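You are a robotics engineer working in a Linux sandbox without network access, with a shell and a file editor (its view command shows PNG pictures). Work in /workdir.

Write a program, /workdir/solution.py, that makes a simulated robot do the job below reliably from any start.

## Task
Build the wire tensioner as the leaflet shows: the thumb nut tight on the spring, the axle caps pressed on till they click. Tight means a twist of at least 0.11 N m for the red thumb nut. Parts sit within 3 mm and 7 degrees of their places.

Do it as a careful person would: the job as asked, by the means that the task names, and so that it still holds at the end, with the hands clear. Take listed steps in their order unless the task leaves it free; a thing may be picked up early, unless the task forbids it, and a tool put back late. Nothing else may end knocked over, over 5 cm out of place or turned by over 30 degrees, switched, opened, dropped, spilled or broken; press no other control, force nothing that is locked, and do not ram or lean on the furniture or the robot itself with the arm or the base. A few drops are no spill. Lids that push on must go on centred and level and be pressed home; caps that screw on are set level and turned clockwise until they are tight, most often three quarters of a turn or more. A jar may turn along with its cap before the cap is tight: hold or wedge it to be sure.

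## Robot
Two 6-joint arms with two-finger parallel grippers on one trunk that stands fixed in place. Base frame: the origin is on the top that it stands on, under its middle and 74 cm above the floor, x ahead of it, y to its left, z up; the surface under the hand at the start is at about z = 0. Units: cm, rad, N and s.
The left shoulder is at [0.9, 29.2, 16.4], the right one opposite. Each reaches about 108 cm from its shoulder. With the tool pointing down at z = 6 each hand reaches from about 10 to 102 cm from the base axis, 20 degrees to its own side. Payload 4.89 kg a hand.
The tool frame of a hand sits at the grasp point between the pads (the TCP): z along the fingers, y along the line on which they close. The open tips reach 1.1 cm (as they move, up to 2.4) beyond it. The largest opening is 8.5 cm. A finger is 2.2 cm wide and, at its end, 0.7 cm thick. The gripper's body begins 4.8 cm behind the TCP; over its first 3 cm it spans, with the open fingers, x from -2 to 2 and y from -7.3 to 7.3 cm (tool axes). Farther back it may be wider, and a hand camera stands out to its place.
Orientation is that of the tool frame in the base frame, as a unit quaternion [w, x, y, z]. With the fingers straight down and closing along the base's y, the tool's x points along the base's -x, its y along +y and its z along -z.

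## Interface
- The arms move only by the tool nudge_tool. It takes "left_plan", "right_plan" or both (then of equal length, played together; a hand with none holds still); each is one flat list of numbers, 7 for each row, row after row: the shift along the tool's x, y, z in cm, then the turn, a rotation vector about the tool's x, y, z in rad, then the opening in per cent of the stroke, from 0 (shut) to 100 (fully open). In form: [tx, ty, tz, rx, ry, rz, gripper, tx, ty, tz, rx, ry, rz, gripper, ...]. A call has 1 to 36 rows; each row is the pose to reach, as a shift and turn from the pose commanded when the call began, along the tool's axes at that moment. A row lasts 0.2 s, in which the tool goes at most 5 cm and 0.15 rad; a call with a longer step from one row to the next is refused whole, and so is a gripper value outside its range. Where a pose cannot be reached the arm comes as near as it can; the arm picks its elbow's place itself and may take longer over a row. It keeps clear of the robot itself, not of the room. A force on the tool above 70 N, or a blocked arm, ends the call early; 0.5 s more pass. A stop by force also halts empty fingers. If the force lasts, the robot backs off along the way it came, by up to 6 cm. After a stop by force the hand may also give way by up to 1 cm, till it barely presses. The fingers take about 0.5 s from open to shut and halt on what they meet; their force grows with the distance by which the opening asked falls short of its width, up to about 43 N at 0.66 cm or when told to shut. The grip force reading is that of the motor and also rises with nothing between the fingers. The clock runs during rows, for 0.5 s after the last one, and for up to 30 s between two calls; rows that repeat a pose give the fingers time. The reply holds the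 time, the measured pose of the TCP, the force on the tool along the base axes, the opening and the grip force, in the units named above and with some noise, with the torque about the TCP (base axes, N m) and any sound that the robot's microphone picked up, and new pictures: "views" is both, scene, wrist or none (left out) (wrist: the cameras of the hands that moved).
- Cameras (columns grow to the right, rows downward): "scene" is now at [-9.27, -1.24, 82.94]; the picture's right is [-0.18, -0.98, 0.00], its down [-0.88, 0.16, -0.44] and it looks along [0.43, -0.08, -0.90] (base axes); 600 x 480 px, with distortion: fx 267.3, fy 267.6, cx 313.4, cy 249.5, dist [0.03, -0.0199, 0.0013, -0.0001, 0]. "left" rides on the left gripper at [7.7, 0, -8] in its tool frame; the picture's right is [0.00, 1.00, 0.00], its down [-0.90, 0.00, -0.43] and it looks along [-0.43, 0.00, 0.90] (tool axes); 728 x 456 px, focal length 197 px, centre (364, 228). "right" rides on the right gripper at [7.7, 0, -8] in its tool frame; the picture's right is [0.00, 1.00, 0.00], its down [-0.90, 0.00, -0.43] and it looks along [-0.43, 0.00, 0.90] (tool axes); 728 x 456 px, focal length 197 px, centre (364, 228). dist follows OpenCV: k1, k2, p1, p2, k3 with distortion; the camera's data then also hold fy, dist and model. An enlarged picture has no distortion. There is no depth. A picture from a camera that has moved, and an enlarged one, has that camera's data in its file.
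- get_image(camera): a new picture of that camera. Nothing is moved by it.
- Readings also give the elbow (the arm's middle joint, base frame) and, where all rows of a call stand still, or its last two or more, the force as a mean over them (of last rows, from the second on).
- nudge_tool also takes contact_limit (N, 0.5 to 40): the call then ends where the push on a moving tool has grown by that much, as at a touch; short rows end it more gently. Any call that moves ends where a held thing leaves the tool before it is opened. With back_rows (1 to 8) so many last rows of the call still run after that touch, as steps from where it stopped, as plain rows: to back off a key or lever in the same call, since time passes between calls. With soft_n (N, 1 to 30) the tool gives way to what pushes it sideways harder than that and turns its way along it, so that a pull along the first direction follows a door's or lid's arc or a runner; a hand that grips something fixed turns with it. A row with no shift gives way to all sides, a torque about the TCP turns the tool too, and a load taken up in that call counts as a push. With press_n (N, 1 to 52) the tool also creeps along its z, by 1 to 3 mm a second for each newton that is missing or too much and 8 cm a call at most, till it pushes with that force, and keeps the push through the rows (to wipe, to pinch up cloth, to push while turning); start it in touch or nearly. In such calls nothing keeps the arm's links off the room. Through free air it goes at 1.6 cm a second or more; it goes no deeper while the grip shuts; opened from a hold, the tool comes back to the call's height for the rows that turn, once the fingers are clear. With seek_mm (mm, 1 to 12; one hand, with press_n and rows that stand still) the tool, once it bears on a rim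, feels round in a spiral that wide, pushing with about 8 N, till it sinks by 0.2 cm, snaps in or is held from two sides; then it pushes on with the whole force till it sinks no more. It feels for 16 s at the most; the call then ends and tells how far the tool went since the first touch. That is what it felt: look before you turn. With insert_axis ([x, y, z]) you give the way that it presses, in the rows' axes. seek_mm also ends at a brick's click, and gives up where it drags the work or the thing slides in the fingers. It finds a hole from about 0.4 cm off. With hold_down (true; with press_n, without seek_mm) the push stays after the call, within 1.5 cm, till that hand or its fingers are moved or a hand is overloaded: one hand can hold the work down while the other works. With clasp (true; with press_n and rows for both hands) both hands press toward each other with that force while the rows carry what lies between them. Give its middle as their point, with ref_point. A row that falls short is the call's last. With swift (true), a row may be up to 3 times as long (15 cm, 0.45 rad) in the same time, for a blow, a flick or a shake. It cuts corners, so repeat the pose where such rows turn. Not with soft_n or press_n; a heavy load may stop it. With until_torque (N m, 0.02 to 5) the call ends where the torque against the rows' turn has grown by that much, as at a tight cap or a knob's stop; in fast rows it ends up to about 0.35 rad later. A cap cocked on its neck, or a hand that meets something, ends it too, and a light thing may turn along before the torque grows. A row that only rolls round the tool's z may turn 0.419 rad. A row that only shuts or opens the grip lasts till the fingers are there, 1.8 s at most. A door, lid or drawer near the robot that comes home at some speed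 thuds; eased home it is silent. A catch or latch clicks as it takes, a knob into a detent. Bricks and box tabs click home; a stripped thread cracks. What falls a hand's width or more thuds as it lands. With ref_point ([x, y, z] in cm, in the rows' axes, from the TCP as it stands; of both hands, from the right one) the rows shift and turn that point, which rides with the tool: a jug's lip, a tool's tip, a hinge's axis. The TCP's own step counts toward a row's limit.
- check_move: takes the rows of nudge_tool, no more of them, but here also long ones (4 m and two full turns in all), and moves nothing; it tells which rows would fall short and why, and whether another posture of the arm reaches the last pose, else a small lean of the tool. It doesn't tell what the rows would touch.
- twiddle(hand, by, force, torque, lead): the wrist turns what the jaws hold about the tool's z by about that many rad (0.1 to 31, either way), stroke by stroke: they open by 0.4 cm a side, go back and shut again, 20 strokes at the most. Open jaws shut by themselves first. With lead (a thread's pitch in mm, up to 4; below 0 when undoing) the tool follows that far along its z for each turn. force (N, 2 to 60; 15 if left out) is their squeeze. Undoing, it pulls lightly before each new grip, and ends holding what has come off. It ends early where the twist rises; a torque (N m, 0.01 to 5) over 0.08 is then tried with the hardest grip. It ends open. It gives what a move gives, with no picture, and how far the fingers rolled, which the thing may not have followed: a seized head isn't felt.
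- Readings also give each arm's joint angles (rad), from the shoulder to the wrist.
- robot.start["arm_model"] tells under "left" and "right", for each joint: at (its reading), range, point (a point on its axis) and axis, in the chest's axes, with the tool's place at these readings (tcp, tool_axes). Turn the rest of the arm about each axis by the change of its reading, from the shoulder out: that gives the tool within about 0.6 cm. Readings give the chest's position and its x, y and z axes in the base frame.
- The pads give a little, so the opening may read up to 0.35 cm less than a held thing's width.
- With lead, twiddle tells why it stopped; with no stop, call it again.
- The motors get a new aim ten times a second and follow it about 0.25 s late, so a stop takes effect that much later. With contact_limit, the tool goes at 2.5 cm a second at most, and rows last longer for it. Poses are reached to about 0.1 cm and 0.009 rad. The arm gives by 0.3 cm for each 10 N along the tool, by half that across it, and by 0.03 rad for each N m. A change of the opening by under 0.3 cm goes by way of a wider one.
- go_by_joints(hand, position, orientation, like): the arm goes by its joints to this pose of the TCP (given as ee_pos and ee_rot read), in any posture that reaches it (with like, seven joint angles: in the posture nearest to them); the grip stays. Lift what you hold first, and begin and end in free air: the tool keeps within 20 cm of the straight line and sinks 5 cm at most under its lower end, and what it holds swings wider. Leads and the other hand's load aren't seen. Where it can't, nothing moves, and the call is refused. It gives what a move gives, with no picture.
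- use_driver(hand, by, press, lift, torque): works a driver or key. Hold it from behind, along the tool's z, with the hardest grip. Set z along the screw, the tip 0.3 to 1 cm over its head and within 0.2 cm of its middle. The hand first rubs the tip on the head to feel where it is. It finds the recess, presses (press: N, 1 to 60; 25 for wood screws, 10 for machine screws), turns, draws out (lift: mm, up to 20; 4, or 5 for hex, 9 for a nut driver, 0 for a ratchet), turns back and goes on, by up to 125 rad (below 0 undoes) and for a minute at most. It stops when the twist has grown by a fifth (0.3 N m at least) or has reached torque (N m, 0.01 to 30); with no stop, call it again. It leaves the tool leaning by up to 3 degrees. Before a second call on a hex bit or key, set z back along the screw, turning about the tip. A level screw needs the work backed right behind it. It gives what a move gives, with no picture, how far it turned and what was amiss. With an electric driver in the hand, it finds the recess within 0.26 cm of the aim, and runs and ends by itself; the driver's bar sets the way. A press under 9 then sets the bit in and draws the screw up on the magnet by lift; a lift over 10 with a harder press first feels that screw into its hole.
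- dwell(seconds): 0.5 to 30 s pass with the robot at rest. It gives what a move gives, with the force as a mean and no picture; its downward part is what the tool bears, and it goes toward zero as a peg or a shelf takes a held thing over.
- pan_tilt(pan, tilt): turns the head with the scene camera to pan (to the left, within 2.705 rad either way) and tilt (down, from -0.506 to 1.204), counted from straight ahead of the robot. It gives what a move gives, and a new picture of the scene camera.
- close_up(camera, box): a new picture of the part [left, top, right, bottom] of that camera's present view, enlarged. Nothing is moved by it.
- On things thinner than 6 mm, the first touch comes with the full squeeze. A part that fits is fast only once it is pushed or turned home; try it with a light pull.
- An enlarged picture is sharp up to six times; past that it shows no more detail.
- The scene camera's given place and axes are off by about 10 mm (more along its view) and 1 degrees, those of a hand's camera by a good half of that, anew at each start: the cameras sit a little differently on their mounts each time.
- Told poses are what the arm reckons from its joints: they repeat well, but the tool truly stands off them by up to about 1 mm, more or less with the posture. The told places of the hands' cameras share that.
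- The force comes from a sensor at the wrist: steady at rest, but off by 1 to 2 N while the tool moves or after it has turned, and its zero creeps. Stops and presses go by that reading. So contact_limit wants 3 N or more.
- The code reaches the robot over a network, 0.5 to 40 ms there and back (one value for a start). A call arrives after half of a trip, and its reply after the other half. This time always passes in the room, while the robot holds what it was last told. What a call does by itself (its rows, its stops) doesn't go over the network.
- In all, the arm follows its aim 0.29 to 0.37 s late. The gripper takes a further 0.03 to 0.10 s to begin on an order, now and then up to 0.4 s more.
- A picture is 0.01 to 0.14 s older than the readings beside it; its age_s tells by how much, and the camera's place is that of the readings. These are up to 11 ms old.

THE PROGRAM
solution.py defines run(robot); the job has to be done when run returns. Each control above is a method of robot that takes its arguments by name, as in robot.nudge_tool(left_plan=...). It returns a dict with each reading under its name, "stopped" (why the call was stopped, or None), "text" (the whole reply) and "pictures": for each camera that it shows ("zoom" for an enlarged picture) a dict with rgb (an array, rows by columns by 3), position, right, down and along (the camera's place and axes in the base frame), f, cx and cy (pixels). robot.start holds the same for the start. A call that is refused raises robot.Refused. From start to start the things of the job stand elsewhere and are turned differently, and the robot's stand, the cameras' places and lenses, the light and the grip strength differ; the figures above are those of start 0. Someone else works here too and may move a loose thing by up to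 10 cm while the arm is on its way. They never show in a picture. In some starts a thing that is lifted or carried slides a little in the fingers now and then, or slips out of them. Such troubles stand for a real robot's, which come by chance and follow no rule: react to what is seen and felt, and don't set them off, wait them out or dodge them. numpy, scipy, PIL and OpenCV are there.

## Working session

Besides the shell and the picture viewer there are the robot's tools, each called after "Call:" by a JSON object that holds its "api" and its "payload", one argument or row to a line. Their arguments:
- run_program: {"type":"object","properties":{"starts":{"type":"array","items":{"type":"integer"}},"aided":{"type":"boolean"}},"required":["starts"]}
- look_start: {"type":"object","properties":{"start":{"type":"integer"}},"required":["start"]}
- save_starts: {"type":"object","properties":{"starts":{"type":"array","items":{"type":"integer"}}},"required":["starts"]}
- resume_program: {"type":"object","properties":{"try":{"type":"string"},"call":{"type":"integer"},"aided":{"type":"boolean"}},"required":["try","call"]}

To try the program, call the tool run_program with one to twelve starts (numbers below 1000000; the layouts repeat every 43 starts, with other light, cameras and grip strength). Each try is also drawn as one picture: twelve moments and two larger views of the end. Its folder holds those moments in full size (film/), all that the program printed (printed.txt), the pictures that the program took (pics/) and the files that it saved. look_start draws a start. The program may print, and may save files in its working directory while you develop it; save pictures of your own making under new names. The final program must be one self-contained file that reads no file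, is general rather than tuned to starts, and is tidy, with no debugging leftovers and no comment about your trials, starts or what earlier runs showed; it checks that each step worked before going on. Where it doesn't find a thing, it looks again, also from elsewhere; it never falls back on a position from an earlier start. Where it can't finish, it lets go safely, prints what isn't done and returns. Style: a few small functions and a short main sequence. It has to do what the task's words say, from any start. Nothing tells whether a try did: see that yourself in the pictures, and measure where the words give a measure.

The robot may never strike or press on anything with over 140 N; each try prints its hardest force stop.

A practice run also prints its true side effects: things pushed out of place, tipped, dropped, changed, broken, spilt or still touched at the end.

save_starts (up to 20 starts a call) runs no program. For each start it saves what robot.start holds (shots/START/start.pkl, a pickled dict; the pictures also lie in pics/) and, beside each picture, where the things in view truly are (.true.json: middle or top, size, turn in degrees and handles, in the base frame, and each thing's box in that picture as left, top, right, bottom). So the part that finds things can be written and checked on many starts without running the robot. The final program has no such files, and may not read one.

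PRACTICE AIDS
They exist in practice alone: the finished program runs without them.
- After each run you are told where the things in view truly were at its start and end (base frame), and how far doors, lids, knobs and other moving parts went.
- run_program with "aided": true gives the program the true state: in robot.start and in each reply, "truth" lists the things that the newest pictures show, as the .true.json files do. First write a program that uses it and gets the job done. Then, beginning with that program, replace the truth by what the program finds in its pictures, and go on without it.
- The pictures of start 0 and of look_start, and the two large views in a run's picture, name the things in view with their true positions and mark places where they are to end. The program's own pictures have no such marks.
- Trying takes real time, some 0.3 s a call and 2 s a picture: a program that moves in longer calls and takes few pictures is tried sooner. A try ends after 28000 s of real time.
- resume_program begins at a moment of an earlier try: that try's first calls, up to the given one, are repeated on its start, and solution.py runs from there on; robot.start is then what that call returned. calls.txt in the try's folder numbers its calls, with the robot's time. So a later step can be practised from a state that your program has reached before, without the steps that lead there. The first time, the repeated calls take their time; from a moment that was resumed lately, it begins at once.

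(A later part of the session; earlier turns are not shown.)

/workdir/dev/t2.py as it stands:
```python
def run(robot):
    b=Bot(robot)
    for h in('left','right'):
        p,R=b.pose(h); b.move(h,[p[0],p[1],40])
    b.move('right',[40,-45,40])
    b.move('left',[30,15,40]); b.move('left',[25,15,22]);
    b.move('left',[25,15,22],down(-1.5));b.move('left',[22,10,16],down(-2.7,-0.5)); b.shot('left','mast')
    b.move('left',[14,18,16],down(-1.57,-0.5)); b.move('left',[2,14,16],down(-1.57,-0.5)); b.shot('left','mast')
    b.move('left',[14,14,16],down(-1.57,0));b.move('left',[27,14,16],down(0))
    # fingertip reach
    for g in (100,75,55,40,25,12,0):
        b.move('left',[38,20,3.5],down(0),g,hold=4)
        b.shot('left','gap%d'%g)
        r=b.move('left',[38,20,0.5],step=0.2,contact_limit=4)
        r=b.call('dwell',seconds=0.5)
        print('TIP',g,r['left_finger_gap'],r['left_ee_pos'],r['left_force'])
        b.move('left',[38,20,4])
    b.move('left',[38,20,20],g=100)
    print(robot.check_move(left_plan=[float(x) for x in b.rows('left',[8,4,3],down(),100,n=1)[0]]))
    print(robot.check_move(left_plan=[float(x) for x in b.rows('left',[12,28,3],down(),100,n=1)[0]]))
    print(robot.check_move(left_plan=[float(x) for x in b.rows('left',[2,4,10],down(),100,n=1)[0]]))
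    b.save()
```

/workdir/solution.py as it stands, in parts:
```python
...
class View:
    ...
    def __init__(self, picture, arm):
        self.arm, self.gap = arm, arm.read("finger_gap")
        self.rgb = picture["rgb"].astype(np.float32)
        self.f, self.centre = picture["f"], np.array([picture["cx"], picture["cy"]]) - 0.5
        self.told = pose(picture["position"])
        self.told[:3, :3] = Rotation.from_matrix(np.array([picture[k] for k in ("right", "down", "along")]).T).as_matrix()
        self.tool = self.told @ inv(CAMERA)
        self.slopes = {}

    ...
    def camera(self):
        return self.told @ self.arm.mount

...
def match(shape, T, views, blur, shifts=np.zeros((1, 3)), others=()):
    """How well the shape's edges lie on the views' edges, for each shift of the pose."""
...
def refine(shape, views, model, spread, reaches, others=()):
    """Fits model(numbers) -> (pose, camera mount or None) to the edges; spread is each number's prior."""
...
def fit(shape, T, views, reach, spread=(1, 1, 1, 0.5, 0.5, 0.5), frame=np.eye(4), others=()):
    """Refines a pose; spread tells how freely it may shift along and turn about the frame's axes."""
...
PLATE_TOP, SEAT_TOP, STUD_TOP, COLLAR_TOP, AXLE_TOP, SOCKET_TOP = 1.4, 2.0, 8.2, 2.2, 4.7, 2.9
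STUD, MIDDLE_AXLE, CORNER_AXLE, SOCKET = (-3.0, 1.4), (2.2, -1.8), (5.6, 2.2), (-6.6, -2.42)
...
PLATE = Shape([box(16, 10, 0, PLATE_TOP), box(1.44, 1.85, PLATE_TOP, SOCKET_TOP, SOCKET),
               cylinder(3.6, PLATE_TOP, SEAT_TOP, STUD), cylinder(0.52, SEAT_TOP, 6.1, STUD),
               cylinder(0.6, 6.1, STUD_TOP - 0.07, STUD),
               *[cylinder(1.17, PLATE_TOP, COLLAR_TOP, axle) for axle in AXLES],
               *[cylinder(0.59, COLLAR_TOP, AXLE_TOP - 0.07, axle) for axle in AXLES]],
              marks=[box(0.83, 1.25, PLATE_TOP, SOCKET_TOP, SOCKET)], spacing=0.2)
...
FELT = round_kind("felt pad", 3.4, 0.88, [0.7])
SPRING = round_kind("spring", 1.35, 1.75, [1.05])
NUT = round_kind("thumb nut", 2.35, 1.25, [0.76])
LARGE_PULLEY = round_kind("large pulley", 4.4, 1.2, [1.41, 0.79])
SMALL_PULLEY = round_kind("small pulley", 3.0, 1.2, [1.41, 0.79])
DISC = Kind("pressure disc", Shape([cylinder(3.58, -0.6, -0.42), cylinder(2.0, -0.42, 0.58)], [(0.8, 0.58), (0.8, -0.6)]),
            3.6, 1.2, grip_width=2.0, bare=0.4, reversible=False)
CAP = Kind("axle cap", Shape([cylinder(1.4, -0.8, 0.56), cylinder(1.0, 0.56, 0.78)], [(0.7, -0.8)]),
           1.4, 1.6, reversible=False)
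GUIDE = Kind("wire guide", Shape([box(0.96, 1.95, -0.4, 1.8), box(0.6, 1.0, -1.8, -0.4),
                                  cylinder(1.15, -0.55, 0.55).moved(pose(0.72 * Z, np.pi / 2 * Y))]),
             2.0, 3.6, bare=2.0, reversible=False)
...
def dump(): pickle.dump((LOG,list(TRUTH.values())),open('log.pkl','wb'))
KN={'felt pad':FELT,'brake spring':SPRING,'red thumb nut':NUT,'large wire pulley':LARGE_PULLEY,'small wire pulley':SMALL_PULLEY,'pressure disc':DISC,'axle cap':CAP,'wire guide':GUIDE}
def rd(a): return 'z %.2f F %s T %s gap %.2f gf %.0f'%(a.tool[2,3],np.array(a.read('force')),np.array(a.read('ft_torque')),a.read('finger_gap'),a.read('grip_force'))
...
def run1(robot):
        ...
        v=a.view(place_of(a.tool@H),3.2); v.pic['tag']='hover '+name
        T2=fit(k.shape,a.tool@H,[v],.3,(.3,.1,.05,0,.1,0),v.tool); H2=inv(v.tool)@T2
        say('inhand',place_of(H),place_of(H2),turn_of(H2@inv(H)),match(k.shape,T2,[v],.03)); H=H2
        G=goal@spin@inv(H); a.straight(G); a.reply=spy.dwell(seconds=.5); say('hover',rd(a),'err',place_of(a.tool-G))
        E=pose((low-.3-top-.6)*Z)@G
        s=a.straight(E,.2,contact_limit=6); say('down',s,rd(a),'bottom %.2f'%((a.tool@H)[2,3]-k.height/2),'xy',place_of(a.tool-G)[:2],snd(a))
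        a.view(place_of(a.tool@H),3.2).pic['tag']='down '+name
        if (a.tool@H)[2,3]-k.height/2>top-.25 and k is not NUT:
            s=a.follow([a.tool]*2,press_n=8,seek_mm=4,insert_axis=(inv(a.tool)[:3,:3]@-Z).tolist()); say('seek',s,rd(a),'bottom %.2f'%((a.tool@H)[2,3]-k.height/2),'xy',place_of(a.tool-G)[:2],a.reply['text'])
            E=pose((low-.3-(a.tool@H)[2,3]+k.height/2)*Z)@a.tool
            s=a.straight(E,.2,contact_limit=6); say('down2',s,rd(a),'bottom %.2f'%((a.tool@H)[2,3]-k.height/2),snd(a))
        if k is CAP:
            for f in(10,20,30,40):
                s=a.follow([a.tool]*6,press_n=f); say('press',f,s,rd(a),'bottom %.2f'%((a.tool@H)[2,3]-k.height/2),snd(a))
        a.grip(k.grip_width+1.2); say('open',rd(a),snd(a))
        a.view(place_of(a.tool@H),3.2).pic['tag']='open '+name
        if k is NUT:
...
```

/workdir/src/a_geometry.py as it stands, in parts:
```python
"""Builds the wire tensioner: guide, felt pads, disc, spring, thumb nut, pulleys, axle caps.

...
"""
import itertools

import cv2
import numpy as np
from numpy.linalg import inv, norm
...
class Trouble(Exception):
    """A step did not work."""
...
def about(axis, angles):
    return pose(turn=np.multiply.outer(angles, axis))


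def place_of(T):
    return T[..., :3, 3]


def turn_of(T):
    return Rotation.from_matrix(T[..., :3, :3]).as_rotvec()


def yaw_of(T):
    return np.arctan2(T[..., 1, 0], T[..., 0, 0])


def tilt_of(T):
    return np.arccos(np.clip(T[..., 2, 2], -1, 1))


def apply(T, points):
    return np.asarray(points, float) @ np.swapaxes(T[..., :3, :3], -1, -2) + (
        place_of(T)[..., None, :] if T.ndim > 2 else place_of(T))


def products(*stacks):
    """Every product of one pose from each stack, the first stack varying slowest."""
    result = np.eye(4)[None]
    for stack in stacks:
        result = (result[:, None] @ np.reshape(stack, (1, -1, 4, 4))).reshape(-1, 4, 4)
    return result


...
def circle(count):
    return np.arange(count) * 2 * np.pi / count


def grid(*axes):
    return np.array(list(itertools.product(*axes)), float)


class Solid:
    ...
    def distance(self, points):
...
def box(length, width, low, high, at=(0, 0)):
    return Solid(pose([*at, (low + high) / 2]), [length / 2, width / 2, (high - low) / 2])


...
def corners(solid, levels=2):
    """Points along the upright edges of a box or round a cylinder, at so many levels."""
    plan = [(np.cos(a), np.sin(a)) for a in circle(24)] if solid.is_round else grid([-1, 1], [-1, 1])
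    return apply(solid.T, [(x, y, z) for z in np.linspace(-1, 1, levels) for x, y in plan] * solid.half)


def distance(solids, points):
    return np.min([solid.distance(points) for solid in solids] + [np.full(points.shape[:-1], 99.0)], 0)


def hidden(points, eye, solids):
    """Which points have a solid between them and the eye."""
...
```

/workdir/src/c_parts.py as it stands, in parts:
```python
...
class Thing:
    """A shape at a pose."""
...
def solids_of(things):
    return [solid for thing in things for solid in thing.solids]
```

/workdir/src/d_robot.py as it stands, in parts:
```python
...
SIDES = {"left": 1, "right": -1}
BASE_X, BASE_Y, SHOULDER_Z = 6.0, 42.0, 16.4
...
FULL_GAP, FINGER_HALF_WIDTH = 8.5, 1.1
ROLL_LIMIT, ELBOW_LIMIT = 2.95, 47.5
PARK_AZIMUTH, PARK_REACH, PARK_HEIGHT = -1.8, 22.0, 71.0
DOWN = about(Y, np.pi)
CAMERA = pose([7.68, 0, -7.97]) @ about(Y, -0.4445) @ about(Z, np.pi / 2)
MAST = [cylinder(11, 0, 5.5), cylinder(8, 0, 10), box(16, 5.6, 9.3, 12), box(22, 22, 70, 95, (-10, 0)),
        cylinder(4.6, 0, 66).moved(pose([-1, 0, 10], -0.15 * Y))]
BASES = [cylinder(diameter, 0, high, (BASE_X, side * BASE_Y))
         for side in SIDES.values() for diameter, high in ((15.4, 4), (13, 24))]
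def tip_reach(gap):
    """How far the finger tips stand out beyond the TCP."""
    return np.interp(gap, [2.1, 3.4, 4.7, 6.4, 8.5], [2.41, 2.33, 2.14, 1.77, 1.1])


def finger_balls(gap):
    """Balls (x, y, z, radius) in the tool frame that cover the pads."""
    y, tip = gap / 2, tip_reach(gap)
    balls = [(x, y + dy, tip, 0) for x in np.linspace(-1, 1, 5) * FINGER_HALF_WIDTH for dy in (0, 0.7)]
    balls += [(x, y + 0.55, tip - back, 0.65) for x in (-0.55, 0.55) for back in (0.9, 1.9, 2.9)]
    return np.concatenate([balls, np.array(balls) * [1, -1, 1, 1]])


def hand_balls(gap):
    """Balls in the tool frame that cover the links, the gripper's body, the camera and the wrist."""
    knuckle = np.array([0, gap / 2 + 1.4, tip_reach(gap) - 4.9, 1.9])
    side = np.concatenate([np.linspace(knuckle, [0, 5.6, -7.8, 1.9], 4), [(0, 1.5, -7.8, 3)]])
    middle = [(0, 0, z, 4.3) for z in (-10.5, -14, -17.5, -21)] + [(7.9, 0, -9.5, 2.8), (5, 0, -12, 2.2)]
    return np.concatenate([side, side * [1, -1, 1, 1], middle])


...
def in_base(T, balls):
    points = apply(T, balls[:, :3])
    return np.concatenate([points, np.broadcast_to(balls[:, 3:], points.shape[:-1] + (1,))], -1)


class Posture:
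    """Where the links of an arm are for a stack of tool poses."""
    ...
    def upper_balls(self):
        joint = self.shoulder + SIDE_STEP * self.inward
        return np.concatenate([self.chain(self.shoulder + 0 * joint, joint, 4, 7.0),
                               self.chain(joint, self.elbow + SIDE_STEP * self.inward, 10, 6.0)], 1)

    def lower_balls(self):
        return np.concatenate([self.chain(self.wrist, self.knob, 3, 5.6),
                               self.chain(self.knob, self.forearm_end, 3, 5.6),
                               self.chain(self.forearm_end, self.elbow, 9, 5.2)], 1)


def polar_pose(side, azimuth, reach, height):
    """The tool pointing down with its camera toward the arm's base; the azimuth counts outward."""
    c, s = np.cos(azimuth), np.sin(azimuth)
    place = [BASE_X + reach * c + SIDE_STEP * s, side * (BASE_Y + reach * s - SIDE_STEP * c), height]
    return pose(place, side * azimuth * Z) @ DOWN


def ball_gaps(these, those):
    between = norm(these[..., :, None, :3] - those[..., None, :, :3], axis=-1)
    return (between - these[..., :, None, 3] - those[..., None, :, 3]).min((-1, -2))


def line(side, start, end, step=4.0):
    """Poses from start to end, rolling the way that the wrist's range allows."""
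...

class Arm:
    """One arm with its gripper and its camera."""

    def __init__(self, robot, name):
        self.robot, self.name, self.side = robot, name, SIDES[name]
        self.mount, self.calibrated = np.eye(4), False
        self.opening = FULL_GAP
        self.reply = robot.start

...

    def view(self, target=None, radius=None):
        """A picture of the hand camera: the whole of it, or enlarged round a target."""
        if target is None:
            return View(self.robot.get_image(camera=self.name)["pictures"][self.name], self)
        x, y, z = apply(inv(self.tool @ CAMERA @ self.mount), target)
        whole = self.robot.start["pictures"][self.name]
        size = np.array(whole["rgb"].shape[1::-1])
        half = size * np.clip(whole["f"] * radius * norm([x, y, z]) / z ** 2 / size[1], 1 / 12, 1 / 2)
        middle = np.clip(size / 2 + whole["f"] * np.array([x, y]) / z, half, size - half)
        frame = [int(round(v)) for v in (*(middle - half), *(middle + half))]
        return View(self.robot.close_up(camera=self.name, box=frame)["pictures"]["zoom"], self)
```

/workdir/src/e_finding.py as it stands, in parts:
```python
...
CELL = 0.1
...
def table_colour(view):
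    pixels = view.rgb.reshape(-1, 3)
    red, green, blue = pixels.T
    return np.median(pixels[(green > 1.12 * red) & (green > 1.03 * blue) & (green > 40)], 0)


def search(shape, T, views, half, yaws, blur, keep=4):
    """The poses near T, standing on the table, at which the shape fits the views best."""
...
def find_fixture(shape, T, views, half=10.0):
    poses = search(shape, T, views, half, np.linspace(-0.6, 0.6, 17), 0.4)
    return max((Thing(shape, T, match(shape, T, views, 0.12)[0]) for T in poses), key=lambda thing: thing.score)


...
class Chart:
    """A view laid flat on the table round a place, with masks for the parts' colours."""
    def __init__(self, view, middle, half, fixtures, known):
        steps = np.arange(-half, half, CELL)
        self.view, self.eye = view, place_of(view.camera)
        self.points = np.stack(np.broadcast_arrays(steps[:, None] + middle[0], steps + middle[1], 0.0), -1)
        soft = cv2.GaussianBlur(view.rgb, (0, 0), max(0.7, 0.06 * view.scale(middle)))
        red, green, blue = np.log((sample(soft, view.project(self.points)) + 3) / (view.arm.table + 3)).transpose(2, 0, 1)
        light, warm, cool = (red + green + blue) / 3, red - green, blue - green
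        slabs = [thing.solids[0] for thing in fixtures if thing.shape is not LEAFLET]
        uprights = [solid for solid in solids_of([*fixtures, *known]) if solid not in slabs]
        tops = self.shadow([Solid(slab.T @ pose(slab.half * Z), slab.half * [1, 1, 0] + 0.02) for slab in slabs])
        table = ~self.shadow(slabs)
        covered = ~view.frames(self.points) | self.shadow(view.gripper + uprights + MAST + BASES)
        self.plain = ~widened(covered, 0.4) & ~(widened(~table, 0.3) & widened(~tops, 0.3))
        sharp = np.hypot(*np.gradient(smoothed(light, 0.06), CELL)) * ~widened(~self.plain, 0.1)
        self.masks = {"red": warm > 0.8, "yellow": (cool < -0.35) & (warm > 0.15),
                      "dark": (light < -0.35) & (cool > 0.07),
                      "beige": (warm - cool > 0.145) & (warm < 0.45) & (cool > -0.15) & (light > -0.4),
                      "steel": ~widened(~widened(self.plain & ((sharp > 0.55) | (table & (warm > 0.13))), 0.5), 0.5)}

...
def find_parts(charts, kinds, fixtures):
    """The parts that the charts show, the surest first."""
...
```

```bash
cd /workdir; python3 - <<'E'
s=open('src/d_robot.py').read()
a=s.index('class Arm:'); b=s.index('    def view(self')
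s=s[:a]+'''def raised(T, height):
    """The pose lifted straight up to that height, if it is lower."""
    return pose(max(height - T[2, 3], 0) * Z) @ T


class Arm:
    """One arm with its gripper and its camera."""

    def __init__(self, robot, name):
        self.robot, self.name, self.side = robot, name, SIDES[name]
        self.reply, self.opening, self.clicks = robot.start, FULL_GAP, 0
        self.mount = np.eye(4)  # how the camera sits off its told place
        self.table = self.plate = None  # the table's colour and the plate's pose, as this arm sees them
        self.held = None  # the part between the fingers, in the tool frame

    def read(self, what):
        return self.reply[f"{self.name}_{what}"]

    def call(self, control, **arguments):
        self.reply = getattr(self.robot, control)(**arguments)
        self.clicks += bool(re.search(r"heard:.*(snap|click)", self.reply["text"]))
        return self.reply["stopped"]

    @property
    def tool(self):
        T = pose(self.read("ee_pos"))
        T[:3, :3] = Rotation.from_quat(np.roll(self.read("ee_rot"), -1)).as_matrix()
        return T

    def rows(self, path):
        local = inv(self.tool) @ np.array(path)
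        grip = np.full((len(local), 1), np.clip(100 * self.opening / FULL_GAP, 0, 100))
        return {f"{self.name}_plan": np.hstack([place_of(local), turn_of(local), grip]).ravel().tolist()}

    def can_follow(self, path):
        some = path[::-(len(path) // 30 + 1)][::-1]
        return "every row is in reach" in self.robot.check_move(**self.rows(some))["text"]

    def follow(self, path):
        for first in range(0, len(path), 20):
            stretch = list(path[first:first + 20])
            stopped = self.call("nudge_tool", **self.rows(stretch + stretch[-1:]))
            miss = inv(stretch[-1]) @ self.tool
            if stopped or norm(place_of(miss)) > 0.8 or norm(turn_of(miss)) > 0.06:
                raise Trouble(f"the {self.name} arm did not get there: {stopped or 'it fell short'}")

    def straight(self, goal, step=3.0):
        self.follow(line(self.side, self.tool, goal, step))

    def feel_to(self, goal, force=5):
        """Goes slowly toward the goal until it touches something; returns the distance that is left."""
        path = line(self.side, self.tool, goal, max(0.25, norm(place_of(goal - self.tool)) / 32))
        self.call("nudge_tool", **self.rows([*path, goal]), contact_limit=force)
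        return norm(place_of(goal - self.tool))

    def press(self, force, **options):
        """Pushes straight down."""
        down = (-self.tool[2, :3]).tolist()
        return self.call("nudge_tool", **self.rows([self.tool] * 6), press_n=force, insert_axis=down, **options)

    def grip(self, opening):
        self.opening = opening
        self.call("nudge_tool", **self.rows([self.tool] * 3))

    def sweep(self, *stations):
        """Goes round its own base through stations (azimuth, reach, height)."""
        path = [self.tool]
        for station in stations:
            path += list(line(self.side, path[-1], polar_pose(self.side, *station)))
        self.follow(path[1:])

    def park(self):
        """Folds up over its own base, out of the other arm's way."""
        self.straight(raised(self.tool, 40))
        azimuth = Posture(self.side, self.tool[None]).azimuth[0]
        self.sweep((azimuth, 36, 54), *[(a, *PARKED[1:]) for a in np.linspace(azimuth, PARKED[0], 10)])

    def unpark(self):
        self.sweep(*[(a, *PARKED[1:]) for a in np.linspace(PARKED[0], READY[0], 5)], (READY[0], 34, 56), READY)

'''+s[b:]
s=s.replace('PARK_AZIMUTH, PARK_REACH, PARK_HEIGHT = -1.8, 22.0, 71.0','PARKED, READY = (-1.8, 22.0, 71.0), (-0.7, 40.0, 38.0)')
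open('src/d_robot.py','w').write(s)
s=open('src/a_geometry.py').read()
s=s.replace('import itertools\n','import itertools\nimport re\nfrom collections import namedtuple\n')
open('src/a_geometry.py','w').write(s)
s=open('src/e_finding.py').read()
s=s.replace('''        steps = np.arange(-half, half, CELL)
        self.view, self.eye = view, place_of(view.camera)
        self.points = np.stack(np.broadcast_arrays(steps[:, None] + middle[0], steps + middle[1], 0.0), -1)
''','''        xs, ys = (np.arange(middle[k] - half[k], middle[k] + half[k], CELL) for k in (0, 1))
        self.view, self.eye = view, place_of(view.camera)
        self.points = np.stack(np.broadcast_arrays(xs[:, None], ys, 0.0), -1)
''')
open('src/e_finding.py','w').write(s)
E
cat > src/f_planning.py <<'E'

# ---------------------------------------------------------------- planning moves and grasps

TABLE = box(400, 400, -10, 0)
SPARE_GAP = 1.0
Plan = namedtuple("Plan", "cost hold width")


class Bench:
    """The two arms, and what is known of the things on the table."""

    def __init__(self, robot):
        self.arms = [Arm(robot, name) for name in SIDES]
        self.arm = None
        self.furniture, self.loose, self.done = [], [], []

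    @property
    def other_arm(self):
        return self.arms[self.arm is self.arms[0]]

    @property
    def fixtures(self):
        return ([] if self.arm.plate is None else [Thing(PLATE, self.arm.plate)]) + self.furniture

    @property
    def fitted(self):
        return [Thing(step.kind, step.pose(self.arm.plate, step.seat)) for step in self.done]

    def obstacles(self, but=None):
        things = [*self.fixtures, *self.fitted, *self.loose]
        return [TABLE, *MAST, *solids_of(thing for thing in things if thing is not but)]


def gap_to(solids, balls):
    """The least gap between each set of balls and the solids."""
    points = balls[..., :3].reshape(-1, 3)
    middle, reach = (points.max(0) + points.min(0)) / 2, norm(np.ptp(points, axis=0)) / 2 + balls[..., 3].max() + 2
    near = [solid for solid in solids if solid.distance(middle) < reach]
    return (distance(near, balls[..., :3]) - balls[..., 3]).min(-1)


def room(arm, T, gap, solids, held=None):
    """How much more room the arm has at each tool pose than it needs."""
    posture, parked = Posture(arm.side, T), Posture(-arm.side, polar_pose(-arm.side, *PARKED)[None])
    tips = finger_balls(gap)
    if held is not None:
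        tips = np.concatenate([tips, np.pad(apply(held.T, held.shape.corners[::2 if held.shape.is_round else 1]), ((0, 0), (0, 1)))])
    hand, upper = in_base(T, hand_balls(gap)), posture.upper_balls()
    moving = np.concatenate([hand, posture.lower_balls()], 1)
    gaps = [gap_to(solids + BASES, in_base(T, tips)) - 0.1, gap_to(solids, moving) - 0.3, gap_to(solids, upper) - 1,
            gap_to(BASES, moving) - 1, ball_gaps(hand, upper) - 1, 54 - (np.abs(hand[..., 1]) + hand[..., 3]).max(1),
            ball_gaps(moving, np.concatenate([parked.upper_balls(), parked.lower_balls()], 1)) - 1]
    return np.where(posture.possible, np.min(gaps, 0), -1)


def awkwardness(arm, T, spare):
    """A cost for tool poses that lean, have little room, or are far round from the present one."""
    roll = Posture(arm.side, T).roll
    swing = np.abs(roll - Posture(arm.side, arm.tool[None]).roll)
    return tilt_of(T @ DOWN) + 0.5 * np.maximum(1 - spare, 0) + 0.05 * swing + np.maximum(np.abs(roll) - 2.4, 0)


def routes(start, goal):
    """Lists of way points from start to goal, the shortest first."""
    options = [[goal]]
    for height in (0, 9, 13.5, 19, 27, 36):
        up, over = raised(start, height), raised(goal, height)
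        level = max(up[2, 3], over[2, 3])
        options += [[up, over, goal], [raised(up, level), raised(over, level), goal]]
        for x, y, like in itertools.product((17, 26, 35), np.linspace(start[1, 3], goal[1, 3], 3), (up, over)):
            options.append([up, pose([x, y, level] - place_of(like)) @ like, over, goal])
    return sorted(options, key=lambda way: norm(np.diff(place_of(np.array([start, *way])), axis=0), axis=1).sum())


def joined(side, start, way, step):
    ends = [start, *way]
    return np.concatenate([line(side, a, b, step) for a, b in zip(ends, way) if b is way[-1] or not np.allclose(a, b)])


def travel(bench, goal, then=()):
    """Takes the hand to the goal by a clear way, if there is one from which it can also reach the further poses."""
    arm, solids = bench.arm, bench.obstacles()
    gap = max(arm.opening, arm.read("finger_gap"))
    cramped = min(room(arm, arm.tool[None], gap, solids, arm.held)[0], 0)
    refusals = 0
    for margin, way in itertools.product((1.0, 0.0), routes(arm.tool, goal)):
        path = joined(arm.side, arm.tool, way, 1.5)
        from_start, to_goal = (norm(place_of(path - end), axis=1) for end in (arm.tool, goal))
        need = np.minimum(np.minimum(cramped + 0.15 * from_start, 0.15 * to_goal), margin) - 0.05
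        if (room(arm, path, gap, solids, arm.held) >= need).all():
            if arm.can_follow([*path, *then]):
                arm.follow(joined(arm.side, arm.tool, way, 2.5 if arm.held else 4.0))
                return True
            refusals += 1
            if refusals == 3:
                break
    return False


def go_to_one(bench, poses, costs):
    """Takes the hand to the cheapest of the poses that it can get to."""
    arm = bench.arm
    spare = room(arm, poses, arm.opening, bench.obstacles(), arm.held)
    costs = costs + awkwardness(arm, poses, spare)
    if not any(travel(bench, poses[n]) for n in [n for n in np.argsort(costs) if spare[n] > 0.3 and costs[n] < 50][:6]):
        raise Trouble(f"the {arm.name} arm finds no way")


def holds(kind):
    """For each width across which a part can be held: tool poses in the part's frame, and their costs."""
    across = 0.4 if kind is GUIDE else 0.8 * kind.radius
    ways = [(*kind.band, about(Z, circle(24 if kind.is_round else 2)), 0),
            (kind.height, -across, across, about(X, np.array([-1, 1]) * np.pi / 2), 3)]
    if kind is GUIDE:
        ways.append((1.1, 0.2, 1.3, about(Z, np.array([-1, 1]) * np.pi / 2), 1))
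    for width, low, high, frames, extra in ways:
        pitch, aside, depth = grid(circle(24), np.linspace(-1.05, 1.05, 7), np.arange(-0.6, 1.1, 0.1)).T
        along = np.linspace(low - high, high - low, 21) / 2
        inside = depth[:, None] + np.outer(np.cos(pitch), along)
        on_pad = (inside > 0.05) & (np.abs(aside[:, None] + np.outer(np.sin(pitch), along)) < FINGER_HALF_WIDTH - 0.1)
        contact = on_pad.mean(1) * (high - low)
        cost = extra + 3 * np.maximum(1 - contact / min(high - low, 1.3), 0) + np.abs(aside)
        good = (contact > 0.3) & ((inside.min(1) < 0.05) | (depth < 0.45))
        tools = DOWN @ about(Y, pitch) @ pose(np.outer(-aside, X) + np.outer(depth - tip_reach(width), Z))
        yield width, products(pose((low + high) / 2 * Z), frames, tools[good]), np.tile(cost[good], len(frames))


def placings(bench, arm, targets, hold, width, but=None):
    """Those poses for a held part at which the hand has room, with their costs, the best first."""
    targets = targets[tilt_of(targets @ hold @ DOWN) < 1.1]
    if not len(targets):
        return []
    tools, solids = targets @ hold, bench.obstacles(but)
    spare = np.min([room(arm, pose(up * Z) @ tools, gap, solids)
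                    for up, gap in ((0, width), (0, width + SPARE_GAP), (3, width + SPARE_GAP))], 0)
    wide = gap_to(solids, in_base(pose(0.3 * Z) @ tools, finger_balls(width + 2 * SPARE_GAP) * [1.5, 1, 1, 1]))
    blind = [hidden(place_of(tool @ CAMERA)[None], place_of(target), solids[1:])[0]
             for tool, target in zip(tools, pose(2.5 * Z + 0.6 * X) @ targets)]
    costs = awkwardness(arm, tools, np.minimum(wide, 1)) + tilt_of(tools @ DOWN) + 0.3 * np.array(blind)
    return [(costs[n], targets[n]) for n in np.argsort(costs) if spare[n] >= 0]


def plans(bench, arm, part, targets):
    """Grasps of the part from which the arm can take it to one of the targets, roughly the best first."""
    solids, options = bench.obstacles(part), []
    for width, poses, costs in holds(part.shape):
        tools = part.T @ poses
        upright = tilt_of(targets[:, None] @ poses[None, :] @ DOWN).min(0) if len(targets) < 50 else 0 * costs
        good = (tilt_of(tools @ DOWN) < 1.1) & (np.abs(tools[:, 2, 1]) < 0.55) & (upright < 1.1)
        if good.any():
            poses, tools, costs = poses[good], tools[good], (costs + 2 * upright)[good]
            clear = np.minimum(gap_to(solids, in_base(tools, finger_balls(width))),
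                               gap_to(solids + part.solids, in_base(tools, finger_balls(width + SPARE_GAP))))
            wide = gap_to(solids, in_base(tools, finger_balls(width + 2 * SPARE_GAP) * [1.3, 1, 1, 1]))
            costs = costs + tilt_of(tools @ DOWN) + 1.5 * (wide < 0.1) + 0.5 * (clear < 0.17)
            options += [Plan(costs[n], poses[n], width) for n in np.flatnonzero(clear > 0.11)]
    options.sort(key=lambda plan: plan.cost)
    for first in range(0, len(options), 200):
        batch = options[first:first + 200]
        tools, gap = part.T @ np.array([plan.hold for plan in batch]), max(plan.width for plan in batch) + SPARE_GAP
        spare = np.minimum(room(arm, pose(0.3 * Z) @ tools, gap, solids), room(arm, pose(4 * Z) @ tools, gap, solids))
        costs = [plan.cost for plan in batch] + awkwardness(arm, tools, room(arm, pose(2 * Z) @ tools, gap, solids))
        for n in np.argsort(costs):
            if spare[n] >= 0 and placings(bench, arm, targets, batch[n].hold, batch[n].width, part):
                yield batch[n]._replace(cost=costs[n])
E
cat > src/g_job.py <<'E'

# ---------------------------------------------------------------- looking round

def use(bench, arm):
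    """Makes that arm the working one and parks the other."""
    if bench.arm is not arm:
        if bench.arm:
            travel(bench, polar_pose(bench.arm.side, *READY))
            bench.arm.park()
        arm.unpark()
        bench.arm = arm


def find_plate(arm, place):
    """The plate's rough pose in a picture from high above a place."""
    arm.straight(pose(place) @ DOWN)
    arm.table = table_colour(arm.view())
    views = [arm.view([25, 0, 0], 24)]
    poses = search(PLATE, pose([24, 0, 0]), views, 17, circle(36), 0.35, keep=8)
    poses = [fit(PLATE, T, views, 0.6, (2, 2, 2, 0, 0, 0.2)) for T in poses]
    return max(poses, key=lambda T: match(PLATE, T, views, 0.08)[0])


def calibrate(bench, rough):
    """Finds the plate's pose and the camera's mount together, from six sides; tells whether they fit."""
    arm, middle, views = bench.arm, place_of(rough) * [1, 1, 0] + 1.5 * Z, []
    arm.plate = pose(middle * [1, 1, 0], yaw_of(rough) * Z)
    for yaw, pitch, back in ((1.5, 0, 2), (0, 0.45, -2), (0, 0, 2), (0, -0.3, 3), (-1.6, 0, 2), (-3, 0, 2)):
        if travel(bench, pose(middle, arm.side * yaw * Z) @ DOWN @ about(Y, pitch) @ pose([-back, 0, -12.5])):
            views.append(arm.view(middle, 8.5))

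    def model(numbers):
        return pose([*numbers[:2], 0]) @ arm.plate @ about(Z, numbers[2]), pose(numbers[3:6], numbers[6:])

    arm.plate, arm.mount = refine(PLATE, views, model, [1, 1, 0.1, 1, 1, 1, 0.02, 0.02, 0.02], np.geomspace(1.6, 0.05, 14))
    return len(views) > 3 and match(PLATE, arm.plate, views, 0.03)[0] > 0.38


def find_furniture(bench):
    """Finds the boards and the leaflet round the plate."""
    arm = bench.arm
    go_to_one(bench, products(pose(grid([27, 31], [-6, 0, 6], [32, 36])), DOWN), 0)
    views = [arm.view()]
    found = [find_fixture(shape, arm.plate @ pose(place), views, 12)
             for shape, place in ((BRAKE_BOARD, -21.5 * X), (PULLEY_BOARD, 21.5 * X), (LEAFLET, 25 * Y))]
    bench.furniture = [thing for thing in found if thing.score > 0.25 or thing.shape is LEAFLET]


def renew(bench, looks, half):
    """Renews what is known of the parts round places, from pairs of a place and a view of it."""
    views = [view for _, view in looks]
    bench.furniture = [thing if thing.shape is LEAFLET else
                       Thing(thing.shape, fit(thing.shape, thing.T, views, 0.3, (0.2, 0.2, 0, 0, 0, 0.02)))
                       for thing in bench.furniture]
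    kinds = {step.kind for step in STEPS[len(bench.done):]}
    charts = [Chart(view, place, half, bench.fixtures, bench.fitted) for place, view in looks]
    found = find_parts(charts, [kind for kind in KINDS if kind in kinds], bench.fixtures)
    bench.loose = found + [thing for thing in bench.loose if distance(solids_of(found), thing.place) > 0.5 and not any(
        (np.abs(thing.place - place)[:2] < np.subtract(half, 3)).all() for place, _ in looks)]


def survey(bench, side, shift=0.0):
    """Looks over the left or the right half of the table."""
    looks = []
    for x, station in ((44, 40), (23, 26), (2, 15)):
        offsets = grid([0, 5, 10], side * np.array([0, -7, -14, -21]), [0, 5])
        poses = pose(offsets + [station, side * (24 + shift), 30]) @ about(Z, shift / 20) @ DOWN
        go_to_one(bench, poses, norm(offsets, axis=1))
        looks += [(place, bench.arm.view(place, 13)) for place in grid([x], side * np.array([13.5, 40.5]), [0])]
    renew(bench, looks, (13, 17))


def look_at(bench, place, heights, radius, apart_from=()):
    """A view of a place from above, with the camera well away from where it was for the other views."""
    arm = bench.arm
    poses = products(pose(place), about(Z, circle(16)), DOWN, about(Y, np.array([0, 0.3, -0.3, 0.6])),
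                     pose(grid([-2], [0], np.negative(heights))))
    eyes = place_of(poses @ CAMERA)
    costs = 0.1 * norm(place_of(poses) - place, axis=1) + 5 * hidden(eyes, place + Z, solids_of(bench.fixtures) + MAST + BASES)
    for view in apart_from:
        costs += 0.5 * np.maximum(11 - norm((eyes - place_of(view.camera))[:, :2], axis=1), 0)
    arm.opening = FULL_GAP
    go_to_one(bench, poses, costs)
    return arm.view(place, radius)


def best_of(bench, kind):
    return max((thing for thing in bench.loose if thing.shape is kind), key=lambda thing: thing.score, default=None)


def seek_part(bench, kind, last_seen):
    """Looks for a part round where it last was, then over the whole table from ever new places."""
    if last_seen is not None:
        renew(bench, [(last_seen, look_at(bench, last_seen, [20, 25], 16))], (17, 17))
    for shift in (-6, 6, 0):
        for side in (-bench.arm.side, bench.arm.side):
            if best_of(bench, kind):
                return
            survey(bench, side, shift)
        if not best_of(bench, kind):
            use(bench, bench.other_arm)
            find_furniture(bench)
    raise Trouble(f"no {kind.name} is to be seen")


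def inspect(bench, kind):
    """A part of that kind as seen closely from two sides, and the views."""
    for _ in range(6):
        if not best_of(bench, kind):
            seek_part(bench, kind, bench.last_seen)
        guess = best_of(bench, kind)
        bench.last_seen = place = guess.place
        if not 25 < np.hypot(place[0] - BASE_X, place[1] - bench.arm.side * BASE_Y) < 85:
            use(bench, bench.arms[int(place[1] > 0)])
        views = [look_at(bench, place, [7, 10, 14], 7.5)]
        views.append(look_at(bench, place, [7, 10, 14], 7.5, views))
        renew(bench, [(place, view) for view in views], (8, 8))
        for part in bench.loose:
            if part.shape is kind and norm(part.place - place) < 4 and part.score > 0.22:
                return part, views
        bench.loose = [thing for thing in bench.loose if thing.shape is not kind or norm(thing.place - place) > 4]
    raise Trouble(f"no {kind.name} was where it seemed to be")


# ---------------------------------------------------------------- handling the parts

class Step(namedtuple("Step", "kind at mouth seat")):
    """A part, the post that it goes on, and the heights of its foot at the post's mouth and on its seat."""

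    def pose(self, plate, foot):
        return plate @ pose([*self.at, foot + self.kind.height / 2])

    def targets(self, plate):
        return self.pose(plate, max(self.seat + 0.4, self.mouth - 0.4 if self.kind is NUT else 0)) @ self.kind.symmetries


STEPS = [Step(GUIDE, SOCKET, SOCKET_TOP, PLATE_TOP),
         Step(FELT, STUD, STUD_TOP, SEAT_TOP), Step(FELT, STUD, STUD_TOP, SEAT_TOP + 0.9),
         Step(DISC, STUD, STUD_TOP, SEAT_TOP + 1.8), Step(SPRING, STUD, STUD_TOP, SEAT_TOP + 3.0),
         Step(NUT, STUD, STUD_TOP, SEAT_TOP + 4.8),
         Step(LARGE_PULLEY, MIDDLE_AXLE, AXLE_TOP, COLLAR_TOP), Step(SMALL_PULLEY, CORNER_AXLE, AXLE_TOP, COLLAR_TOP),
         Step(CAP, MIDDLE_AXLE, AXLE_TOP, COLLAR_TOP + 1.2), Step(CAP, CORNER_AXLE, AXLE_TOP, COLLAR_TOP + 1.2)]
NUT_TORQUE, NUT_LEAD = 0.2, 1.0


def check_held(arm, width):
    if abs(arm.read("finger_gap") - width) > 0.4:
        raise Trouble(f"the {arm.held.shape.name} is not held as it should be")


def pick_up(bench, part, views, targets):
    """Takes the part in a grasp that suits the targets; returns the grasp's width, or None if there is none."""
    arm, kind = bench.arm, part.shape
    for plan in itertools.islice(plans(bench, arm, part, targets), 8):
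        arm.opening = plan.width + SPARE_GAP
        if travel(bench, pose(4 * Z) @ part.T @ plan.hold, then=[part.T @ plan.hold]):
            break
    else:
        return None
    blocks, view = solids_of(bench.fixtures), arm.view(part.place, 3.2)
    T = fit(kind, part.T, [*views, view], 0.15, (0.1, 0.1, 0.02, 0.01, 0.01, 0.02), others=blocks)
    if match(kind, T, [view], 0.05, others=blocks)[0] < 0.5 * match(kind, T, views, 0.05, others=blocks)[0]:
        raise Trouble(f"the {kind.name} has been moved")
    arm.straight(pose(2.5 * Z) @ T @ plan.hold)
    short = arm.feel_to(T @ plan.hold)
    if short > 0.3:
        raise Trouble(f"the fingers met something beside the {kind.name}")
    if arm.reply["stopped"]:
        arm.straight(pose(0.15 * Z) @ arm.tool)
    arm.grip(0)
    bench.loose.remove(part)
    centred = inv(arm.tool) @ T
    arm.held = Thing(kind, pose(-centred[1, 3] * Y) @ centred)
    check_held(arm, plan.width)
    arm.straight(pose(4 * Z) @ arm.tool, 1.0)
    return plan.width


def measure_held(arm):
    """Finds anew how the part sits between the fingers."""
    kind = arm.held.shape
    view = arm.view(apply(arm.tool, arm.held.place), 3.2)
    T = fit(kind, view.tool @ arm.held.T, [view], 0.3, (0.3, 0.03, 0.1, 0, 0.05, 0), view.tool)
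    arm.held = Thing(kind, inv(view.tool) @ T, match(kind, T, [view], 0.04)[0])


def carry_over(bench, targets, width, above):
    """Carries the held part to so far above the best of the targets, and returns that target."""
    arm = bench.arm
    hold = inv(arm.held.T)
    for _, target in placings(bench, arm, targets, hold, width)[:6]:
        if travel(bench, pose(above * Z) @ target @ hold, then=[target @ hold]):
            check_held(arm, width)
            return target
    raise Trouble(f"there is no way to carry the {arm.held.shape.name}")


def let_go(arm, width, height):
    arm.grip(width + SPARE_GAP)
    arm.held = None
    arm.straight(raised(arm.tool, height), 1.5)


def put_on(bench, step, width):
    """Lowers the held part on to its post, feeling for the hole if it does not slide on at once."""
    arm, kind = bench.arm, step.kind
    targets = step.targets(arm.plate)
    target = carry_over(bench, targets, width, step.mouth + 0.8 + kind.height / 2 - targets[0, 2, 3])

    def tool_for(foot):
        return pose((foot + kind.height / 2 - target[2, 3]) * Z) @ target @ inv(arm.held.T)

    def foot():
        return apply(arm.tool, arm.held.place)[2] - kind.height / 2

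    for _ in range(3):
        measure_held(arm)
        arm.straight(tool_for(step.mouth + 0.4))
        arm.feel_to(tool_for(step.seat - 0.4))
        if foot() > step.mouth - 0.28:
            arm.press(8, seek_mm=5)
        check_held(arm, width)
        if foot() < step.mouth - 0.28:
            break
        arm.straight(pose(0.8 * Z) @ arm.tool)
    else:
        raise Trouble(f"the {kind.name} does not go on")
    if kind is not NUT and foot() > step.seat + 0.2 or kind is CAP and not arm.clicks:
        arm.press(14)
    let_go(arm, width, arm.tool[2, 3] + step.mouth + 3 - foot())


def foot_height(bench, step):
    """The height at which a view from where the hand is shows the step's part on its post, or None."""
    arm, kind = bench.arm, step.kind
    T, blocks = step.pose(arm.plate, step.seat), solids_of([*bench.fixtures, *bench.fitted])
    views = [arm.view(place_of(T) + Z, 4)]
    lifts = np.arange(-0.2, step.mouth - step.seat + 0.2, 0.05)
    scores = match(kind, T, views, 0.06, np.outer(lifts, Z), blocks)
    return step.seat + lifts[scores.argmax()] if scores.max() > 0.25 else None


def over_post(bench, step, gap, height):
    """Brings the upright hand over the step's post, its finger tips at that height."""
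    arm = bench.arm
    arm.opening = gap
    poses = products(arm.plate @ pose([*step.at, height + tip_reach(gap)]), about(Z, circle(16)), DOWN)
    go_to_one(bench, poses, 2.0 * (room(arm, pose(-2 * Z) @ poses, gap + 2, bench.obstacles()[:-1]) < 0))


def tighten(bench, step):
    """Turns the nut down the stud until it is tight on the spring."""
    arm = bench.arm
    over_post(bench, step, NUT.band[0] + SPARE_GAP, step.mouth + 2.5)
    for _ in range(8):
        foot = foot_height(bench, step)
        if foot is None:
            raise Trouble("the thumb nut is not on the stud")
        goal = arm.tool
        goal[:3, 3] = apply(arm.plate, [*step.at, foot + 0.25 + tip_reach(NUT.band[0])])
        arm.feel_to(pose(turn=np.cross(goal[:3, 2], -Z)) @ pose(-place_of(goal)) @ goal + pose(place_of(goal)) - np.eye(4))
        stopped = arm.call("twiddle", hand=arm.name, by=25, force=15, torque=NUT_TORQUE, lead=NUT_LEAD)
        if stopped and "torque" in stopped:
            arm.straight(pose(3 * Z) @ arm.tool)
            return
    raise Trouble("the thumb nut does not come tight")


def push_home(bench, step):
    """Presses on a cap with the shut finger tips."""
    arm = bench.arm
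    over_post(bench, step, 0, step.mouth + CAP.height + 1.5)
    arm.feel_to(pose(-3 * Z) @ arm.tool)
    arm.press(25)
    arm.straight(pose(3 * Z) @ arm.tool)
    arm.grip(3)


def fetch(bench, step):
    """Picks up the step's part in a grasp in which it can be put on; returns the grasp's width."""
    for _ in range(4):
        part, views = inspect(bench, step.kind)
        width = pick_up(bench, part, views, step.targets(bench.arm.plate))
        if width:
            return width
        if next(plans(bench, bench.other_arm, part, step.targets(bench.arm.plate)), None):
            use(bench, bench.other_arm)
    raise Trouble(f"there is no way to take the {step.kind.name}")


def build(bench, step):
    """Fetches the step's part, puts it on, makes it fast and checks that it sits."""
    width = fetch(bench, step)
    bench.arm.clicks, bench.last_seen = 0, apply(bench.arm.plate, [*step.at, 0])
    put_on(bench, step, width)
    if step.kind is NUT:
        tighten(bench, step)
    if step.kind is CAP and not bench.arm.clicks and foot_height(bench, step):
        push_home(bench, step)
    foot = foot_height(bench, step)
    if foot is None or foot > step.seat + 0.25:
        raise Trouble(f"the {step.kind.name} does not sit in its place")
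    bench.done.append(step)


def recover(bench):
    """Lets go of whatever is held and lifts the hand."""
    arm = bench.arm
    arm.grip(max(arm.read("finger_gap"), 1.5) + SPARE_GAP)
    arm.held = None
    arm.straight(raised(arm.tool, 13))


def get_ready(bench):
    """Parks both arms; each in turn then finds the plate, measures its camera and surveys half the table."""
    for arm in bench.arms:
        arm.park()
    for arm in bench.arms:
        use(bench, arm)
        if not any(calibrate(bench, find_plate(arm, place)) for place in ([27, 0, 32], [33, 8, 34], [22, -8, 34])):
            raise Trouble("the plate is not to be found")
        find_furniture(bench)
        survey(bench, -arm.side)


def run(robot):
    bench = Bench(robot)
    bench.last_seen = None
    get_ready(bench)
    for step in STEPS:
        for attempt in range(4):
            try:
                build(bench, step)
                break
            except Trouble as trouble:
                print(trouble)
                recover(bench)
        else:
            print("not done:", step.kind.name)
            return
    travel(bench, polar_pose(bench.arm.side, *READY))
E
cat > dev/spy.py <<'E'

import pickle,time,traceback,functools
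LOG=[]; EV=[]; TRUTH=[]; LOGF=open('log.txt','w'); ST=dict(n=0,t=0,stack=[],bench=None,t0=time.time())
np.set_printoptions(precision=2,suppress=True,linewidth=200)
KN={'felt pad':FELT,'brake spring':SPRING,'red thumb nut':NUT,'large wire pulley':LARGE_PULLEY,'small wire pulley':SMALL_PULLEY,'pressure disc':DISC,'axle cap':CAP,'wire guide':GUIDE}
def say(*a): print('%3d %4d'%(ST['n'],ST['t']),*a,file=LOGF,flush=True)
def fx(b): return dict(plate=b.arm.plate,furn=[([BRAKE_BOARD,PULLEY_BOARD,LEAFLET].index(t.shape),t.T) for t in b.furniture],done=len(b.done),loose=[(KINDS.index(t.shape),t.T,t.score) for t in b.loose])
_View=View
class View(_View):
    def __init__(s,pic,arm):
        _View.__init__(s,pic,arm); b=ST['bench']
        s.pic=dict(pic,rgb=cv2.imencode('.png',pic['rgb'],[cv2.IMWRITE_PNG_COMPRESSION,1])[1],hand=arm.name,gap=arm.read('finger_gap'),mount=arm.mount.copy(),table=arm.table,n=len(LOG),call=ST['n'],tag='/'.join(ST['stack']),truth=ST.get('truth'),
            held=arm.held and (KINDS.index(arm.held.shape),arm.held.T),bench=b and b.arm and fx(b)); LOG.append(s.pic)
class Spy:
    def __init__(s,robot): s.robot=robot
    def __getattr__(s,n):
        if n in('start','Refused'): return getattr(s.robot,n)
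        def f(**k):
            ST['n']+=1; r=getattr(s.robot,n)(**k); ST['t']=r.get('t',ST['t'])
            if r.get('truth') and r.get('pictures'): ST['truth']=r['truth']
            L=[l for l in r['text'].split('\n') if l.startswith('heard') or 'since the first' in l or (n=='twiddle' and 'rad' in l)]
            if n=='check_move' and 'every row' not in r['text']: say('   check:',r['text'][:230].replace('\n',' '))
            elif r.get('stopped') or L:
                m=(r.get('stopped') or '').split('; the commanded')[0].replace('the force on the tool changed by as much as was asked','touch').replace('stopped in ','')
                h=[x for x in SIDES if x+'_plan' in k or k.get('hand')==x]
                say('   ',n[:7],[x for x in k if not x.endswith('_plan') and x!='insert_axis'],m[:110],*L,r[h[0]+'_ee_pos'] if h else '')
            return r
        return f
def terr(f,truth):
    c=[t for t in truth or [] if KN.get(t['name']) is f.shape and norm(f.place-t['centre'])<2.5]
    if not truth: return ''
    if not c: return 'FALSE'
    t=min(c,key=lambda t:norm(f.place-t['centre'])); return 'err %s true tilt %d'%(f.place-t['centre'],t['tilt'])
def show(f,truth=None): return '%s %.2f %s tilt %d %s'%(f.shape.name,f.score,f.place.round(1),np.degrees(tilt_of(f.T)),terr(f,truth))
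def traced(name,after=None,before=None):
    g=globals()[name]
    @functools.wraps(g)
    def f(*a,**k):
        ST['stack'].append(name); x=before and before(*a,**k)
        try: r=g(*a,**k)
        except Trouble as e:
            if not hasattr(e,'told'): e.told=1; say('!! TROUBLE in','/'.join(ST['stack']),':',e)
            raise
        finally: ST['stack'].pop()
        if after: after(r,x,*a,**k)
        return r
    globals()[name]=f
def _renew(r,x,b,looks,half):
    truth=[t for _,v in looks for t in v.pic['truth'] or []]; EV.append(dict(views=[v.pic['n'] for _,v in looks],places=[p for p,_ in looks],half=half,bench=x[1],stack=list(ST['stack'])))
    say('  renew #%d'%(len(EV)-1),ST['stack'][-1],'%.1fs'%(time.time()-x[2]),' | '.join(show(f,truth) for f in b.loose if not any(f is o for o in x[0])))
traced('renew',_renew,lambda b,*a:(list(b.loose),fx(b),time.time()))
traced('calibrate',lambda r,x,b,rough:say('calibrate',b.arm.name,r,place_of(rough),place_of(b.arm.plate),'%.3f'%yaw_of(b.arm.plate),place_of(b.arm.mount)))
traced('find_furniture',lambda r,x,b:say('furniture',[(t.place[:2].round(1).tolist(),round(np.degrees(yaw_of(t.T))),round(float(t.score),2)) for t in b.furniture]))
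traced('use',lambda r,x,b,a:x is a or say('use',a.name),lambda b,a:b.arm)
traced('build',None,lambda b,s:say('=====',s.kind.name,'real %d'%(time.time()-ST['t0'])))
traced('travel',lambda r,x,b,goal,**k:r or say('   no route to',place_of(goal)))
def _pick(r,x,b,part,*a):
    h=b.arm.held; say('  pick',r,h and (h.place,'pitch %d'%np.degrees(tilt_of(h.T@DOWN)),'lean %d'%np.degrees(tilt_of(b.arm.tool@DOWN)),'gap',b.arm.read('finger_gap')))
traced('pick_up',_pick)
traced('measure_held',lambda r,x,a:say('  held',a.held.place-x.place,turn_of(a.held.T@inv(x.T)),'%.2f'%a.held.score,'pic',len(LOG)-1),lambda a:a.held)
traced('foot_height',lambda r,x,b,s:say('  foot',r and round(r-s.seat,2),'pic',len(LOG)-1))
for _n in DEVNAMES:
    if _n in globals(): traced(_n)
_Bench=Bench
class Bench(_Bench):
    def __init__(s,r): _Bench.__init__(s,r); ST['bench']=s
_run=globals().get('devrun',run)
def run(robot):
    try: _run(Spy(robot))
    except Exception: say(traceback.format_exc()); raise
    finally:
        b=ST['bench']; say('END done',b and len(b.done),'real %d'%(time.time()-ST['t0']),'pics',len(LOG)); pickle.dump((LOG,EV),open('log.pkl','wb'))
E
sed -i 's/^for _n in DEVNAMES:/for _n in "find_plate survey inspect seek_part put_on tighten push_home recover set_aside carry_over".split():/' dev/spy.py
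cat > mk.sh <<'E'
#!/bin/bash
# ./mk.sh        -> solution.py with dev logging;  ./mk.sh final -> clean
if [ "$1" = final ]; then cat src/*.py > solution.py; else cat src/*.py $1 dev/spy.py > solution.py; fi
python3 -m py_compile solution.py && rm -rf __pycache__
E
chmod +x mk.sh; ./mk.sh
```

```text
(no output)
```

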